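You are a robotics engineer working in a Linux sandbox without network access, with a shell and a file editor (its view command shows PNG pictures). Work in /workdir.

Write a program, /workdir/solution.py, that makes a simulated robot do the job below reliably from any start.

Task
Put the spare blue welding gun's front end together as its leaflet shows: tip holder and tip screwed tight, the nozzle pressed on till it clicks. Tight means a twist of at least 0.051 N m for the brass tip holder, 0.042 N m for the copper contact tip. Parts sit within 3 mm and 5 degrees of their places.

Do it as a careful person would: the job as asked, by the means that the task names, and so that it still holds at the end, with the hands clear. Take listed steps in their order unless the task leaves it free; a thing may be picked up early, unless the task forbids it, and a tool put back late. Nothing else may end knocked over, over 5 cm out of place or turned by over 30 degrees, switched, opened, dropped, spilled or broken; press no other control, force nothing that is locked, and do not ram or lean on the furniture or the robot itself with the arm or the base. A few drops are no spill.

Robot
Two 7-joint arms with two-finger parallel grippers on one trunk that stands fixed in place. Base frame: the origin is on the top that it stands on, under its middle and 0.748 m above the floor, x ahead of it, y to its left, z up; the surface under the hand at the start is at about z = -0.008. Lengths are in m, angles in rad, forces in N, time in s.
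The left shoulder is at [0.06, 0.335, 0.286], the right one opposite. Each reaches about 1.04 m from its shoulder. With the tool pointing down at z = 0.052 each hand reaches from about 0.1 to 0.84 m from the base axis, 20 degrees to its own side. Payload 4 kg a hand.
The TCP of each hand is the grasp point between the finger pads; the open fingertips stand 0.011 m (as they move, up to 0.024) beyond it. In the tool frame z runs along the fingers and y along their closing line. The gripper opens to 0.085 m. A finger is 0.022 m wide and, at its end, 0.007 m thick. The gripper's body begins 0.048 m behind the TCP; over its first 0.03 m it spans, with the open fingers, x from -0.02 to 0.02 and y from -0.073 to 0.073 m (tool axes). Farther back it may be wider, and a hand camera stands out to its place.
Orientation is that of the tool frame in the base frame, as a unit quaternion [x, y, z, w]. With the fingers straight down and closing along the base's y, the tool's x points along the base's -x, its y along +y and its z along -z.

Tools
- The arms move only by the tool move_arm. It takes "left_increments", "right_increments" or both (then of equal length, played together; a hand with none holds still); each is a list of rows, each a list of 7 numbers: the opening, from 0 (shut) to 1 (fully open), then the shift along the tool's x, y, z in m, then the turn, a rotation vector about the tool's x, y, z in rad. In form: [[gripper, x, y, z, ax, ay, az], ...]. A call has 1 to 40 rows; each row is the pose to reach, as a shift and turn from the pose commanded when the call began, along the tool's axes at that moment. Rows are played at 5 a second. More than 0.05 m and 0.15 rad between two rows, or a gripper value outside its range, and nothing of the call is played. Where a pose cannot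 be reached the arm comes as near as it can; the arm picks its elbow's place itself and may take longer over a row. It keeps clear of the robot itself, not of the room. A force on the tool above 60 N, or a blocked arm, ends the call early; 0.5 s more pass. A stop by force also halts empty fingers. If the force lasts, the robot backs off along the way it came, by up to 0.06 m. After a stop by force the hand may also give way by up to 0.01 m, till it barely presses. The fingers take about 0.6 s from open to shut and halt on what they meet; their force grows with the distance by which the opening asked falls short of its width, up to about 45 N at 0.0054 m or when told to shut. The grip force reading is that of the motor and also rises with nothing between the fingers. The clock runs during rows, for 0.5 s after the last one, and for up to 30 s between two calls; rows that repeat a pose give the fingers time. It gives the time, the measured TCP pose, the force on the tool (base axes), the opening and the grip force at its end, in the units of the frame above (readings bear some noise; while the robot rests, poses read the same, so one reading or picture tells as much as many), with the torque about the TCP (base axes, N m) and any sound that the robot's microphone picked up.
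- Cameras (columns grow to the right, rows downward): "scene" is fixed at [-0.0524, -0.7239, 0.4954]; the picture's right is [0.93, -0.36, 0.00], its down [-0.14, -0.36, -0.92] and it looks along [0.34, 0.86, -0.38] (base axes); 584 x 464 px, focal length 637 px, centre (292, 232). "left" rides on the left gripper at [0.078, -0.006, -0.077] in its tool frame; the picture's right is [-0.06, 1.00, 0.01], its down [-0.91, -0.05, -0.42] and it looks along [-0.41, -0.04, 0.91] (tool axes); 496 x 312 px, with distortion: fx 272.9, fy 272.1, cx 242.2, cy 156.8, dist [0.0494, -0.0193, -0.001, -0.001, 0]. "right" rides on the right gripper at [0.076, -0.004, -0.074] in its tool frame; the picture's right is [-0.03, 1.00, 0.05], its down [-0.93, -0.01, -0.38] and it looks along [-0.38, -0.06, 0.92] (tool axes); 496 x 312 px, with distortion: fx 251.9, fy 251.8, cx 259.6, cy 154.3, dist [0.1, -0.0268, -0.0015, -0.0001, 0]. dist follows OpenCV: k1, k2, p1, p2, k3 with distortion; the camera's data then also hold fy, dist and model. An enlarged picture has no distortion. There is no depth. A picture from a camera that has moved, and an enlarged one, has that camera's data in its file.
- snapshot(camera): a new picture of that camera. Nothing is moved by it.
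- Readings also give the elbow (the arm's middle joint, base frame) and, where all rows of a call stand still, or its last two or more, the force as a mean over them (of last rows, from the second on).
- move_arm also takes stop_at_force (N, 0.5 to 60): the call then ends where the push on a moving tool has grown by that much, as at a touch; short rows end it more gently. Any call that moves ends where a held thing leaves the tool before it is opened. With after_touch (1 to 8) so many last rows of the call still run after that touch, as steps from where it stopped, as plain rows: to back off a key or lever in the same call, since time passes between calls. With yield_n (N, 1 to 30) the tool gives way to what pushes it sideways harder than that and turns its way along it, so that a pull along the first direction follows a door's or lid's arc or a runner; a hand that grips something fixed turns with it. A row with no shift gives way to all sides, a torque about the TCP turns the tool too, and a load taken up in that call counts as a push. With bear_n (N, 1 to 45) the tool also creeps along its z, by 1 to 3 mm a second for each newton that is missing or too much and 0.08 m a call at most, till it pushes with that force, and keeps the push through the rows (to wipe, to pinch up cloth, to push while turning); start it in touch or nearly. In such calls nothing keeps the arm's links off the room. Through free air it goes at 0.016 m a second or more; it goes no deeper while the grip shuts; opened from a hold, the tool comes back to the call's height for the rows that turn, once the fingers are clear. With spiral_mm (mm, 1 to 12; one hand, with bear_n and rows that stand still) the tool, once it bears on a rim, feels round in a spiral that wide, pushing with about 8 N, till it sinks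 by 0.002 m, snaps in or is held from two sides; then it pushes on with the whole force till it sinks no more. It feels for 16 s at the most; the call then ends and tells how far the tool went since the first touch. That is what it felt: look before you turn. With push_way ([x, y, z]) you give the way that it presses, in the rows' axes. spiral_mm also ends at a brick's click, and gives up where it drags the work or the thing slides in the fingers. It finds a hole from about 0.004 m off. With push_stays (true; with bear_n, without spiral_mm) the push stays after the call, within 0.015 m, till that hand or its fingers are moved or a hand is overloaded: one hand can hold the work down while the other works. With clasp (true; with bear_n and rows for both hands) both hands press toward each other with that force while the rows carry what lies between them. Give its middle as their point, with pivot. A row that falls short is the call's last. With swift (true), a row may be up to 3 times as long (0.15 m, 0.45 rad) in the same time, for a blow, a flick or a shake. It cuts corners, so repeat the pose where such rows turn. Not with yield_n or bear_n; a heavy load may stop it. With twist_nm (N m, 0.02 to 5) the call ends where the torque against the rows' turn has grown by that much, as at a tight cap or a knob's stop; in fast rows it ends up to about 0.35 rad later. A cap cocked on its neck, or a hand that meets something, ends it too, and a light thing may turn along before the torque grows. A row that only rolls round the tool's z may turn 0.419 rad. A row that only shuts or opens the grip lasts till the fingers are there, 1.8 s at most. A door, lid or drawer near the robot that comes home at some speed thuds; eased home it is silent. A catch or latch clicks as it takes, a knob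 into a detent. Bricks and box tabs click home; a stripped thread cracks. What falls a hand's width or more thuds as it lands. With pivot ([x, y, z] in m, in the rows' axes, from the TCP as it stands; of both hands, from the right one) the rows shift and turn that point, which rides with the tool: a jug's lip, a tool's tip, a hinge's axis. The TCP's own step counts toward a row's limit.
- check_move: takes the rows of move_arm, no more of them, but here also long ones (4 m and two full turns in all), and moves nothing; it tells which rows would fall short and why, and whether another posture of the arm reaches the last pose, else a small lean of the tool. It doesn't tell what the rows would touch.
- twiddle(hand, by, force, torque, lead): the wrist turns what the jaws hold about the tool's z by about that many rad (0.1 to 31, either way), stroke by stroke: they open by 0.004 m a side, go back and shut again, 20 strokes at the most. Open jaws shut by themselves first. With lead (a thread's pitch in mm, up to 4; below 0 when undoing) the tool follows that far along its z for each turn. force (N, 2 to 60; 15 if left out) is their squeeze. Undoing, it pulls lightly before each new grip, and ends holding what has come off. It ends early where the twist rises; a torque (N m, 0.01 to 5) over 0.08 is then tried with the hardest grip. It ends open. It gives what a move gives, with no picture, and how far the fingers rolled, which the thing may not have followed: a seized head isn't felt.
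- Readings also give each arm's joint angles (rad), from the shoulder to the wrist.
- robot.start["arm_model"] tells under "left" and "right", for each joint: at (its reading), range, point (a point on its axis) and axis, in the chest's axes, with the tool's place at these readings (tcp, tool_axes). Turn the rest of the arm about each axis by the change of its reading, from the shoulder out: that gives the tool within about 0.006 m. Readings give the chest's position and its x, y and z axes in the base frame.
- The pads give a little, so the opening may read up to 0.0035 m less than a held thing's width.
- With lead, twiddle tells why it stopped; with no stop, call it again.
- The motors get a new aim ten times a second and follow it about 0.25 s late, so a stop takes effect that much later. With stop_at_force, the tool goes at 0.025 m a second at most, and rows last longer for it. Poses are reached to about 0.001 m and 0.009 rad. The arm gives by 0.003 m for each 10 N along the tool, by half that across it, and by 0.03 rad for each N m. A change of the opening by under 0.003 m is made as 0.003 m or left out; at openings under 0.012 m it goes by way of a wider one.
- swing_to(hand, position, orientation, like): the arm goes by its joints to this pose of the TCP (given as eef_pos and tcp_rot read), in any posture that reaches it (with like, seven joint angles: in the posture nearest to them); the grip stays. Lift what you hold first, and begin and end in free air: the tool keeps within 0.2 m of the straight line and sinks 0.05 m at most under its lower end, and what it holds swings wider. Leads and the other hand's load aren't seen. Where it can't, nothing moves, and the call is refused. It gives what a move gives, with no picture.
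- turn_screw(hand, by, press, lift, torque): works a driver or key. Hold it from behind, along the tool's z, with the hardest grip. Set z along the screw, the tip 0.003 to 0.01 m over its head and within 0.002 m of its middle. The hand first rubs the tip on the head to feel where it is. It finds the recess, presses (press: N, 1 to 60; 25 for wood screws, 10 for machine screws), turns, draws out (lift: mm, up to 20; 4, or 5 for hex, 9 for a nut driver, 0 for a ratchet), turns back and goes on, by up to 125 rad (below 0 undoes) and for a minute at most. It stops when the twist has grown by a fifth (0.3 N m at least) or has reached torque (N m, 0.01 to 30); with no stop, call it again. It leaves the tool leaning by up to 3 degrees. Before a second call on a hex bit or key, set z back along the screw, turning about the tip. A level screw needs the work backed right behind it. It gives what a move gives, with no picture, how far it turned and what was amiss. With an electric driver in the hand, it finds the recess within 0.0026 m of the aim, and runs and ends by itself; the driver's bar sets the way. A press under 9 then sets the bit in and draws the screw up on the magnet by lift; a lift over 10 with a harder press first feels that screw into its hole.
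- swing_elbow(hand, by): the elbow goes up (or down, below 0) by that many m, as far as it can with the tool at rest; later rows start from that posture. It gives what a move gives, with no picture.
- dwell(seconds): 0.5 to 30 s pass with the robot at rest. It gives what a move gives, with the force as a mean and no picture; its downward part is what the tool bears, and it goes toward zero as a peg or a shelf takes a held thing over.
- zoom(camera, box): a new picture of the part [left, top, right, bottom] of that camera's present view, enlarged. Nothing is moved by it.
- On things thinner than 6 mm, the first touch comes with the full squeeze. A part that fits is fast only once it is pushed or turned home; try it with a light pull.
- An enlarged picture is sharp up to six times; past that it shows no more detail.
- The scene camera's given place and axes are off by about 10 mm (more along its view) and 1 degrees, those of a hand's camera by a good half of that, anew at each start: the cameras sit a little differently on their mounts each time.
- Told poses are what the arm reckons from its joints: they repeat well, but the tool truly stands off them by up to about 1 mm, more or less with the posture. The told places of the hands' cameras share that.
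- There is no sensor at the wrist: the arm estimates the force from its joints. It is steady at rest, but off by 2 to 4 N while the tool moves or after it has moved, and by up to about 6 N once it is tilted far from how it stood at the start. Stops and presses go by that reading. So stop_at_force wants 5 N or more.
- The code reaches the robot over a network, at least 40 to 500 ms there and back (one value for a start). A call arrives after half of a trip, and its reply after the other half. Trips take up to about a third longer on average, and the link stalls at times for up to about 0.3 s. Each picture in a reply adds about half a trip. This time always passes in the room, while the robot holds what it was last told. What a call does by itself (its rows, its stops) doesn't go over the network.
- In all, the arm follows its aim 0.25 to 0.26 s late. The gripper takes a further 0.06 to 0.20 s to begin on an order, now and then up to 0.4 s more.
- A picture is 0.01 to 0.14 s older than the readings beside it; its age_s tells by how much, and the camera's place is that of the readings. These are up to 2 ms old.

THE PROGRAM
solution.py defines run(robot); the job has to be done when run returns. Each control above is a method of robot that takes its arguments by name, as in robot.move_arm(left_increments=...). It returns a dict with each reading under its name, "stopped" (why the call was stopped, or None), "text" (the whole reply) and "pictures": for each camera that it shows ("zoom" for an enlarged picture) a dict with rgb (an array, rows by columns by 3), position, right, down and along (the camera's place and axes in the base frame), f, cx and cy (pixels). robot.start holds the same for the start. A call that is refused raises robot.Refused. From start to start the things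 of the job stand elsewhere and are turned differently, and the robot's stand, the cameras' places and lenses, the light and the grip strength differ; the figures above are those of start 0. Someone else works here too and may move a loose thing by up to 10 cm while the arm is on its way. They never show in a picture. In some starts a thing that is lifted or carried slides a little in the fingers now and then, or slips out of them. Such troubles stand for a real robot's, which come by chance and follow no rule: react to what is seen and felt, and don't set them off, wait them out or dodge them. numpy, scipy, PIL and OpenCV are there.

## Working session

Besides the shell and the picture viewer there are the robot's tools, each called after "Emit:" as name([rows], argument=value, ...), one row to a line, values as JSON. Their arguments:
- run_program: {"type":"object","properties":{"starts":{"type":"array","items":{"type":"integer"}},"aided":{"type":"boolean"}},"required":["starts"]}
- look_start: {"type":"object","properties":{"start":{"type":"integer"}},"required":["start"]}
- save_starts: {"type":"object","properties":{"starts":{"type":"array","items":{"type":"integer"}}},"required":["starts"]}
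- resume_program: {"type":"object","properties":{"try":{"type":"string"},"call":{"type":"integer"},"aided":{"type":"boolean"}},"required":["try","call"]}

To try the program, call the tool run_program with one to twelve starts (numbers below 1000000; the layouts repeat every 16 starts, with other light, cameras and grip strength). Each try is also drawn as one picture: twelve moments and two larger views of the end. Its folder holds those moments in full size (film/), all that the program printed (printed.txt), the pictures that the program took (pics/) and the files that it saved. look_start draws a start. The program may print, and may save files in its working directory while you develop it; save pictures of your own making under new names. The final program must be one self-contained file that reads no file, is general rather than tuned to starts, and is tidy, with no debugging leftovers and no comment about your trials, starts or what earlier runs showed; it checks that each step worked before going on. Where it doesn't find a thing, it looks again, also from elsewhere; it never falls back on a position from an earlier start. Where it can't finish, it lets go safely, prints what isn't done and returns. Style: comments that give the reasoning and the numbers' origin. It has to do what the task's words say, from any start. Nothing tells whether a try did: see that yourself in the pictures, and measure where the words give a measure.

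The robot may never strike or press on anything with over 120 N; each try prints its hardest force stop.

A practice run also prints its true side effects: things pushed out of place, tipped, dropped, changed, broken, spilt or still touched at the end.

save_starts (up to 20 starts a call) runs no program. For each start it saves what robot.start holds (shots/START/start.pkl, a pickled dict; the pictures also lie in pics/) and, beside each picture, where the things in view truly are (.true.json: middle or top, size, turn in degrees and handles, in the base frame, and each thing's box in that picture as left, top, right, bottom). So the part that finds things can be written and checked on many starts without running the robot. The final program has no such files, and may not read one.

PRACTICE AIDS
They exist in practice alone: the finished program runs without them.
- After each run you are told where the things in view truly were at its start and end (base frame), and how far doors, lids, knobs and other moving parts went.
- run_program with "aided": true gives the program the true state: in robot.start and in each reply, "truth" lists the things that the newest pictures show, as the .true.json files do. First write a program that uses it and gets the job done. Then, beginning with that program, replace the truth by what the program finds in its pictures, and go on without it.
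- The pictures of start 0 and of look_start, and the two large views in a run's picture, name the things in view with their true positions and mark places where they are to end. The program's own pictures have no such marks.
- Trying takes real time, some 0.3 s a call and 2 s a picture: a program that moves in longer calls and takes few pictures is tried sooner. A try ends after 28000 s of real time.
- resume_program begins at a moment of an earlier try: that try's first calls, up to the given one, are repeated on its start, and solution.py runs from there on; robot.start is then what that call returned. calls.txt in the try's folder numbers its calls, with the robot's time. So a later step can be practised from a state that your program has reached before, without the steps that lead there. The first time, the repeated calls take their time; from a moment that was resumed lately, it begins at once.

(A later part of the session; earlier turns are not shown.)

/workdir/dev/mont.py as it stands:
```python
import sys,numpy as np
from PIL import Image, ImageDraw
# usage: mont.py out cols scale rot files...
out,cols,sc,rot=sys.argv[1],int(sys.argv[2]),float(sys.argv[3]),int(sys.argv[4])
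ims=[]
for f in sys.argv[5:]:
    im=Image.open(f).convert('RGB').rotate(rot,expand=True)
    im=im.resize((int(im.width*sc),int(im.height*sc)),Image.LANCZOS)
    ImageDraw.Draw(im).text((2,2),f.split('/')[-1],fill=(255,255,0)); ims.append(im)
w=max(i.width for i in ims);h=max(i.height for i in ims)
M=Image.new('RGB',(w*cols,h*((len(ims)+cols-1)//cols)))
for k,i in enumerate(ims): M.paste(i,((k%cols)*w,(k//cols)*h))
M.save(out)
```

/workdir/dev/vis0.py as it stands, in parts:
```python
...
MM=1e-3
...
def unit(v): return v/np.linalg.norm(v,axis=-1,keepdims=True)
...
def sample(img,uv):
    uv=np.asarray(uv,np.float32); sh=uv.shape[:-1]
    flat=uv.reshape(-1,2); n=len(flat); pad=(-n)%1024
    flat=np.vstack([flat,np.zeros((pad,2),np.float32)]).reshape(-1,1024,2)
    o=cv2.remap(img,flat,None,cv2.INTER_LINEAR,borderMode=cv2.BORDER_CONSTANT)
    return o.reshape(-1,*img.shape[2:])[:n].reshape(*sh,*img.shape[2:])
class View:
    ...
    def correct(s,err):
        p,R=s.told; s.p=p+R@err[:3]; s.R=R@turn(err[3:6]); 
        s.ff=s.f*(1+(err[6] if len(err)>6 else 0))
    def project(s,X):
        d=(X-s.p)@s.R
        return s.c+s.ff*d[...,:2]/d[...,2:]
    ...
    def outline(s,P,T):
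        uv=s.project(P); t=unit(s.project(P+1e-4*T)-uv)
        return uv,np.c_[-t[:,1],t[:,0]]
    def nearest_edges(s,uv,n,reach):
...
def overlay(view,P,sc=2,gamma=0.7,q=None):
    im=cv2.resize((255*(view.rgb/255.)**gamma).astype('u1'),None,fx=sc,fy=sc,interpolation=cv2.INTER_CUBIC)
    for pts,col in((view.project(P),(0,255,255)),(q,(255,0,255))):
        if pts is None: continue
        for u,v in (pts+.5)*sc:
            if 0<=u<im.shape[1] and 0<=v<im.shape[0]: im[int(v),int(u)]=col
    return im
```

View /workdir/tmp/a.png

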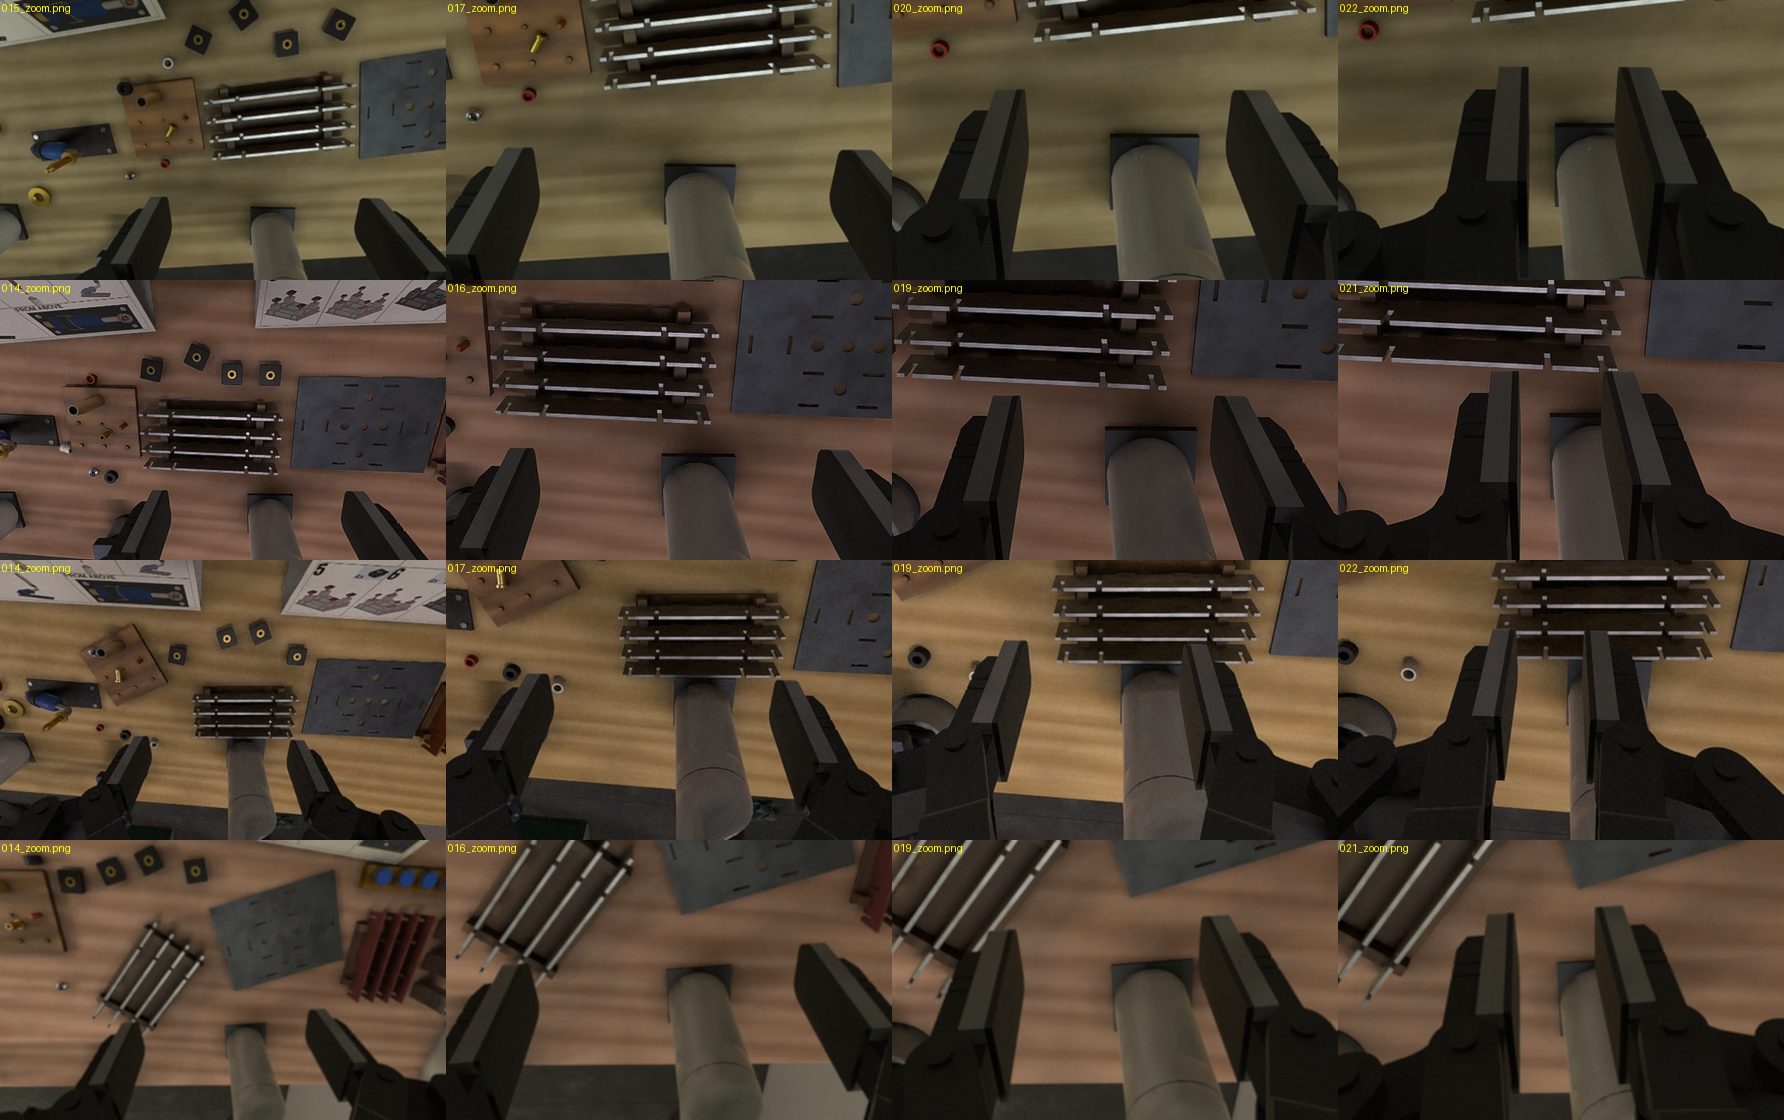

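```bash
cd /workdir && cat > tmp/pad.py <<'E'
import sys,time; sys.path.insert(0,'dev')
from vis0 import *
np.set_printoptions(suppress=True,linewidth=150)
def field(v,blur):
    a=(v.gx**2).sum(2);b=(v.gy**2).sum(2);c=(v.gx*v.gy).sum(2)
    return cv2.GaussianBlur(np.dstack([a-b,2*c])/(a+b+40)[...,None],(0,0),blur)
def pad(w,g):
    a,b,hw,ln,y0,L,far,yi,zi,lean=g
    tip=24.3-L+np.sqrt(L*L-(w/MM/2+y0)**2)
    lines=[((hw,a,-ln),(hw,a,0)),((hw,b,-ln),(hw,b,0)),((hw,a,0),(hw,b,0)),((hw,a,-ln),(hw,b,-ln)),((hw,yi,zi),(-far,yi,zi)),((-far,yi,0),(-far,yi,-ln))]
    P=[];T=[];I=[]
    for sg in(-1,1):
        for i,((p,q),n) in enumerate(zip(lines,(24,24,12,12,16,24))):
            p,q=np.array(p),np.array(q); t=np.linspace(.12,.88,n)[:,None]; X=p+t*(q-p); X[:,1]+=X[:,2]*lean*MM
            P.append((X+[0,w/MM/2,tip])*[1,sg,1]*MM);T.append(np.tile(unit(q-p)*[1,sg,1],(n,1)));I+=[i]*n
    return np.vstack(P),np.vstack(T),np.array(I)
g=np.array([1.2,7.5,11,37.5,-5.5,57.15,11,0,0,0]); C=[]
for s in (0,1,3,4,6,7,8,11):
  for h in('left','right'):
    V=[]
    for w in(85,50,20):
        d=pickle.load(open(f'runs/010_start{s}/pad_{h}_{w}.pkl','rb')); v=View(d['pic'],np.zeros(6)); v.told=d['cam']; v.correct(np.zeros(6)); v.w=float(d['width']); V.append(v)
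    best=np.zeros(3)
    for span,step,blur in(((21,21,45),1.5,3),((3,3,6),0.5,1.5)):
        G=best+np.stack(np.meshgrid(*[np.arange(-a,a+.1,step*(2 if k==2 else 1)) for k,a in enumerate(span)]),-1).reshape(-1,3)*MM; sc=0
        for v in V:
            P,T,_=pad(v.w,g);P,T=P[::2],T[::2]; uv,n=v.outline(P,T); F=sample(field(v,blur),v.project(P[None]-(G@v.R.T)[:,None]))
            sc=sc+(F*np.c_[n[:,0]**2-n[:,1]**2,2*n[:,0]*n[:,1]]).sum(2).mean(1)
        best=G[sc.argmax()]
    C.append([s,h,V,np.r_[best/MM,0,0,0]]); 
def match(c,reach):
    D=[]
    for v in c[2]:
        v.correct(c[3]*MM);P,T,I=pad(v.w,g);uv,n=v.outline(P,T);q,w=v.nearest_edges(uv,n,reach);D.append((n,q,w))
    return D
def res(x,c,D,PP):
    r=[]
    for v,(n,q,w),P in zip(c[2],D,PP):
        v.correct(x*MM); r.append(((v.project(P)-q)*n).sum(1)*w)
    return np.concatenate(r+[x[3:]/10])
for it,reach in enumerate((4,3,3,2,2,2,1.5,1.5)):
    H=np.diag([.01,.01,1e4,.01,.01,100,.01,.01,.01,.01]);B=np.zeros(len(g));RR=[]
    for c in C:
        D=match(c,reach); PP=[pad(v.w,g)[0] for v in c[2]]
        o=least_squares(res,c[3],args=(c,D,PP),loss='cauchy',f_scale=reach/4);c[3]=o.x;r=o.fun;RR.append(r)
        W=1/np.sqrt(1+(r/(reach/4))**2)
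        Jg=np.array([(res(o.x,c,D,[pad(v.w,g+e*.01)[0] for v in c[2]])-r)/.01 for e in np.eye(len(g))]).T*W[:,None]
        Jx=np.array([(res(o.x+e*.01,c,D,PP)-r)/.01 for e in np.eye(6)]).T*W[:,None]
        Jg=Jg-Jx@np.linalg.lstsq(Jx,Jg,rcond=None)[0]; H=H+Jg.T@Jg; B+=Jg.T@(r*W)
    g=g-np.linalg.solve(H,B); print(g.round(2))
for c,r in zip(C,RR): print(c[0],c[1],c[3].round(2),np.median(np.abs(r[r!=0])).round(2),(r!=0).mean().round(2),((c[2][0].told[0]+c[2][0].told[1]@c[3][:3]*MM)/MM).round(1))
print(np.sqrt(np.diag(np.linalg.inv(Jx.T@Jx)))*0.2)
ims=[]
for k in(1,13):
  for v in C[k][2][1:]: v.correct(C[k][3]*MM); ims.append(overlay(v,pad(v.w,g)[0],2,0.5))
cv2.imwrite('tmp/a.png',np.vstack([np.hstack(ims[:2]),np.hstack(ims[2:])])[...,::-1])
pickle.dump({(c[0],c[1]):c[3]*MM for c in C},open('tmp/errs.pkl','wb'))
E
time python3 tmp/pad.py
```

```text
[ 1.18  7.15 11.   36.38 -5.54 57.13 10.86  0.03  1.44 -0.15]
[ 1.26  6.94 11.   35.44 -5.43 57.12 10.83  0.05  2.27 -0.07]
[ 1.5   6.69 11.   34.53 -5.73 57.12 10.84  0.02  2.96  0.62]
[ 1.55  6.64 11.   34.09 -5.79 57.13 10.86  0.01  3.11  0.87]
[ 1.57  6.63 11.   34.13 -5.8  57.14 10.85  0.01  3.18  0.96]
[ 1.57  6.63 11.   34.23 -5.78 57.16 10.86  0.02  3.21  1.1 ]
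[ 1.58  6.63 11.   34.27 -5.76 57.17 10.86  0.02  3.23  1.27]
[ 1.58  6.63 11.   34.29 -5.75 57.18 10.86  0.02  3.24  1.35]
0 left [ 0.14  0.12 -6.99  2.   -2.28 -6.43] 0.15 0.93 [ 81.6  -5.4 -83.4]
0 right [-3.21  3.86  1.82 15.65  3.24 -3.55] 0.23 0.89 [ 71.4  -8.7 -73.8]
1 left [-5.16 -0.09  7.9  -8.33 -6.68 -4.12] 0.11 0.88 [ 79.7  -2.5 -70.9]
1 right [  0.21   0.84  -4.52   5.77 -12.35   2.75] 0.24 0.91 [ 84.2  -7.3 -83.5]
3 left [ 2.13 -3.17 -0.59  8.13 -3.54 -2.55] 0.12 0.95 [ 80.2   8.7 -78.4]
3 right [-1.09 -1.04 11.14 -5.32  5.09  4.86] 0.12 0.88 [ 73.2   0.5 -67.8]
4 left [-4.89  8.18  8.63  6.72 -1.44  0.49] 0.1 0.89 [ 66.4  -2.1 -72.8]
4 right [  4.01  -1.04 -15.95 -11.33  -5.75  10.18] 0.17 0.96 [ 91.    3.1 -87.9]
6 left [ 2.75 -3.85 11.12  9.78 -3.48 -4.6 ] 0.14 0.63 [ 81.9   8.9 -64.7]
6 right [ 0.35 -2.16 -1.13  2.33  2.97 -1.76] 0.27 0.92 [ 87.3   2.9 -77.1]
7 left [ 5.43 -1.46  7.36 -0.65  4.88 -3.79] 0.08 0.88 [ 73.7  10.9 -68.8]
7 right [ 4.83 -1.35  5.61 11.46 -9.99 10.8 ] 0.15 0.96 [ 75.8   0.1 -69.8]
8 left [ -5.04  -3.82   4.89  -2.05  -5.18 -11.47] 0.08 0.96 [ 80.9  -0.2 -73.3]
8 right [-0.11  3.16  0.64  4.2   0.2  -9.13] 0.16 0.97 [ 76.3  -3.9 -80.4]
11 left [-6.26  1.11 23.83 -2.4  -2.38  0.99] 0.16 0.64 [ 68.1 -11.  -56.1]
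11 right [ 5.68 -2.12 12.78  6.23  4.51 -0.19] 0.13 0.87 [ 77.3  11.8 -65.5]
[0.02660868 0.02902746 0.01310051 0.30788536 0.23900672 0.14508859]
real	0m11.460s
user	0m10.969s
sys	0m1.240s
```

View /workdir/tmp/a.png

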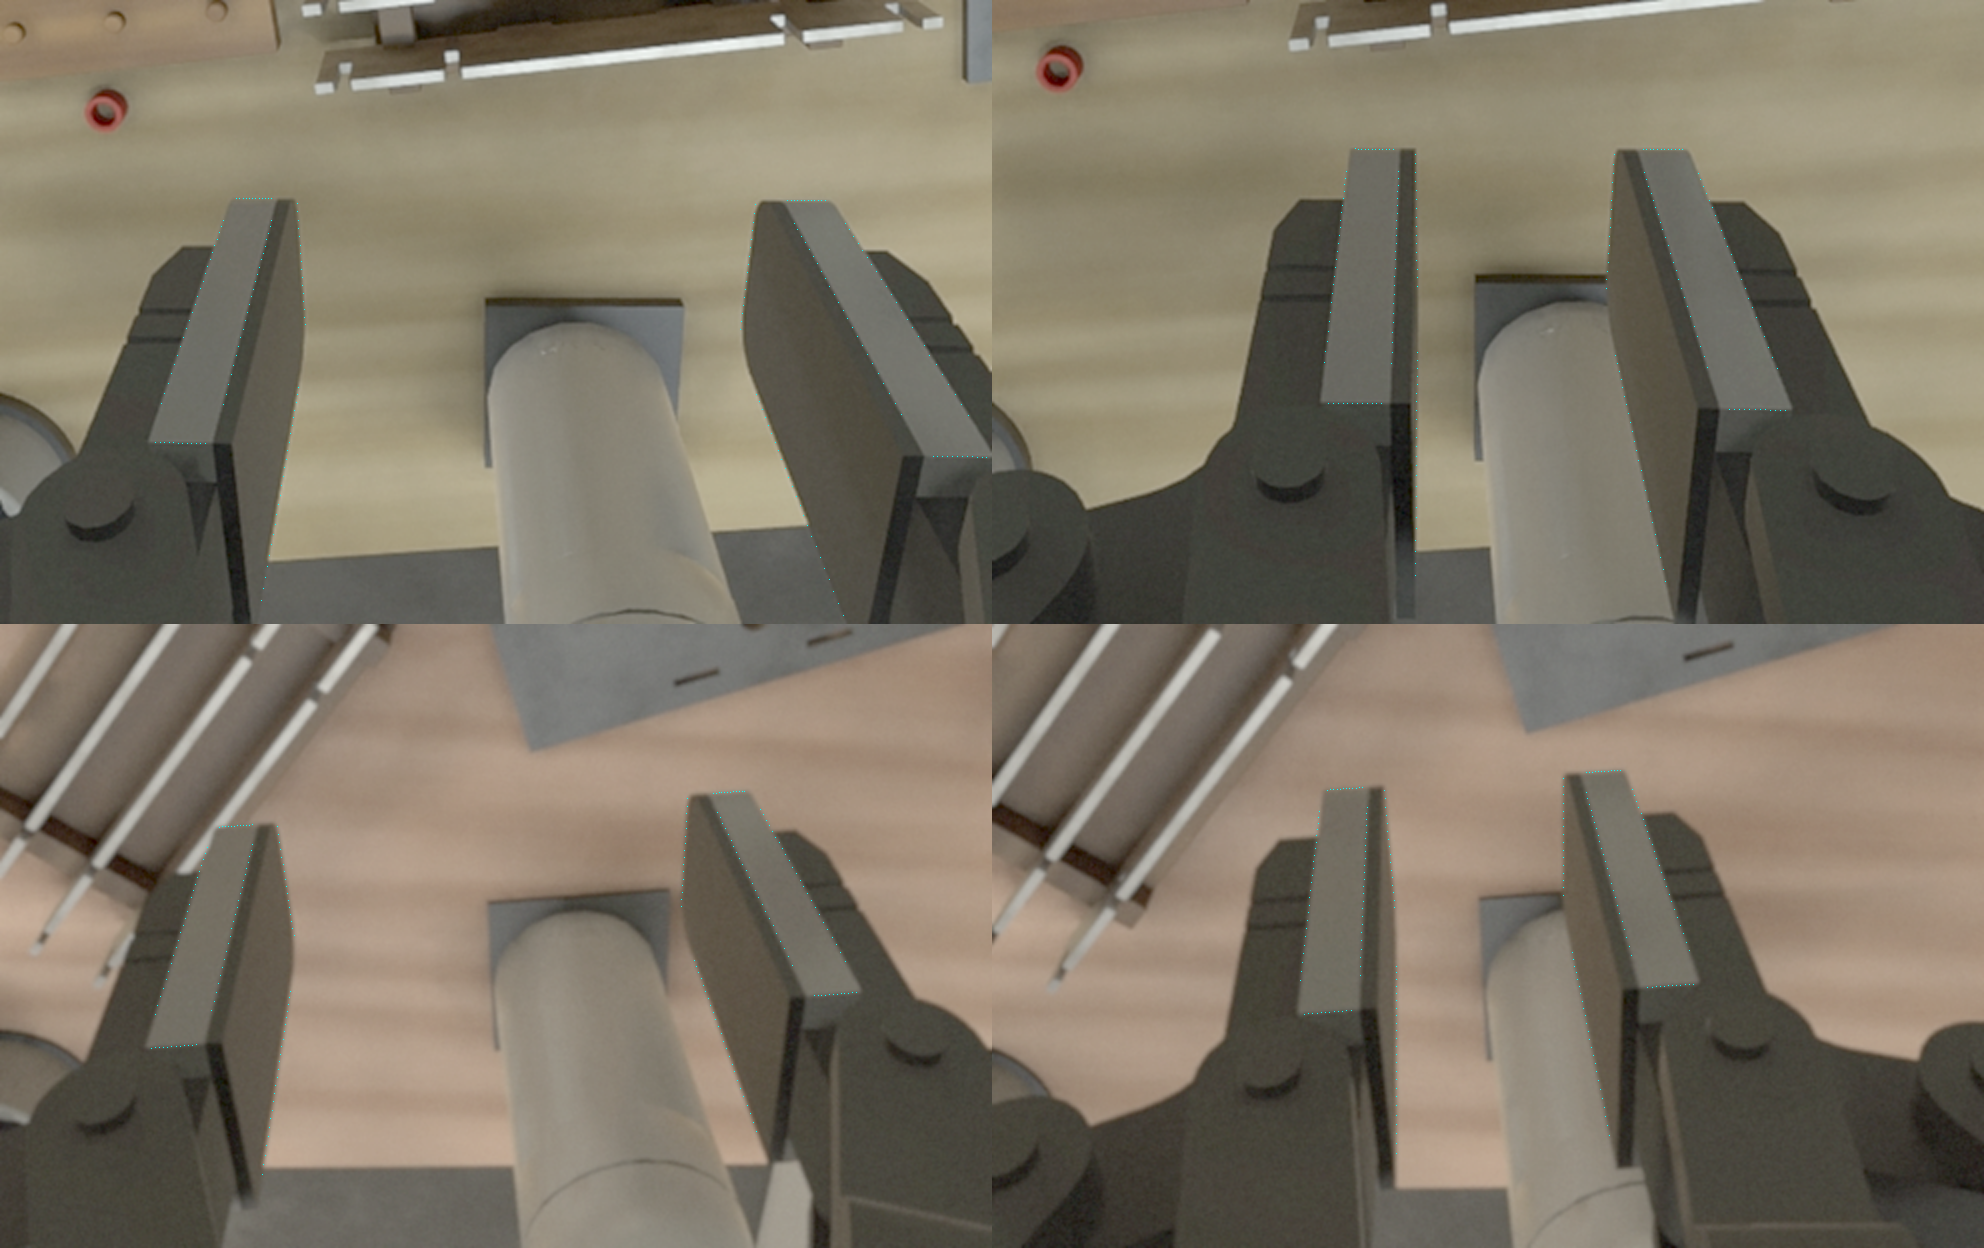

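```bash
cd /workdir && sed -i 's/tip=24.3-L/tip=24.2-3.24-L/; s/^g=np.array.*; C=/g=np.array([1.58,6.63,11,34.3,-5.75,57.15,10.86,0.02,3.24,1.35]); C=/' tmp/pad.py && python3 tmp/pad.py | tail -18
python3 dev/mont.py tmp/a.png 4 1 0 $(for s in 1 7; do ls runs/010_start$s/pics/*zoom.png | sed -n 9,16p; done)
```

```text
[ 1.58  6.64 11.   34.3  -5.74 57.2  10.86  0.02  3.24  1.36]
0 left [  0.11   1.56 -10.06   2.47  -2.31  -6.44] 0.15 0.93 [ 81.5  -5.4 -86.8]
0 right [-3.39  5.18 -1.3  16.11  3.21 -3.56] 0.22 0.89 [ 71.4  -8.7 -77.1]
1 left [-5.23  1.49  4.89 -7.77 -6.63 -4.11] 0.1 0.88 [ 79.6  -2.5 -74.3]
1 right [  0.02   2.11  -7.67   6.39 -12.37   2.71] 0.24 0.91 [ 84.2  -7.3 -86.9]
3 left [ 2.25 -1.74 -3.67  8.69 -3.48 -2.58] 0.11 0.95 [ 80.1   8.7 -81.8]
3 right [-0.98  0.55  8.14 -4.79  5.09  4.86] 0.12 0.88 [ 73.1   0.5 -71.2]
4 left [-4.88  9.85  5.69  7.16 -1.42  0.53] 0.1 0.9 [ 66.4  -2.1 -76.2]
4 right [  3.84   0.56 -18.95 -10.72  -5.71  10.15] 0.17 0.96 [ 90.9   3.1 -91.3]
6 left [ 2.86 -2.63  7.98 10.02 -3.47 -4.58] 0.14 0.64 [ 81.9   8.9 -68.1]
6 right [ 0.12 -0.88 -4.28  2.92  2.98 -1.76] 0.26 0.92 [ 87.3   2.9 -80.5]
7 left [ 5.41  0.07  4.34 -0.24  4.88 -3.78] 0.08 0.88 [ 73.7  10.9 -72.2]
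7 right [ 4.91  0.38  2.68 11.99 -9.97 10.81] 0.15 0.96 [ 75.8   0.1 -73.2]
8 left [ -4.7   -2.18   1.94  -1.56  -5.24 -11.43] 0.08 0.96 [ 80.8  -0.2 -76.7]
8 right [ 0.16  4.7  -2.37  4.65  0.13 -9.09] 0.16 0.97 [ 76.3  -3.9 -83.8]
11 left [-6.22  2.49 20.72 -1.74 -2.42  0.94] 0.16 0.64 [ 68.1 -11.  -59.5]
11 right [ 6.01 -0.4   9.87  6.76  4.53 -0.17] 0.13 0.87 [ 77.3  11.8 -68.9]
[0.02663632 0.02897817 0.01310228 0.307348   0.23938019 0.14467627]
```

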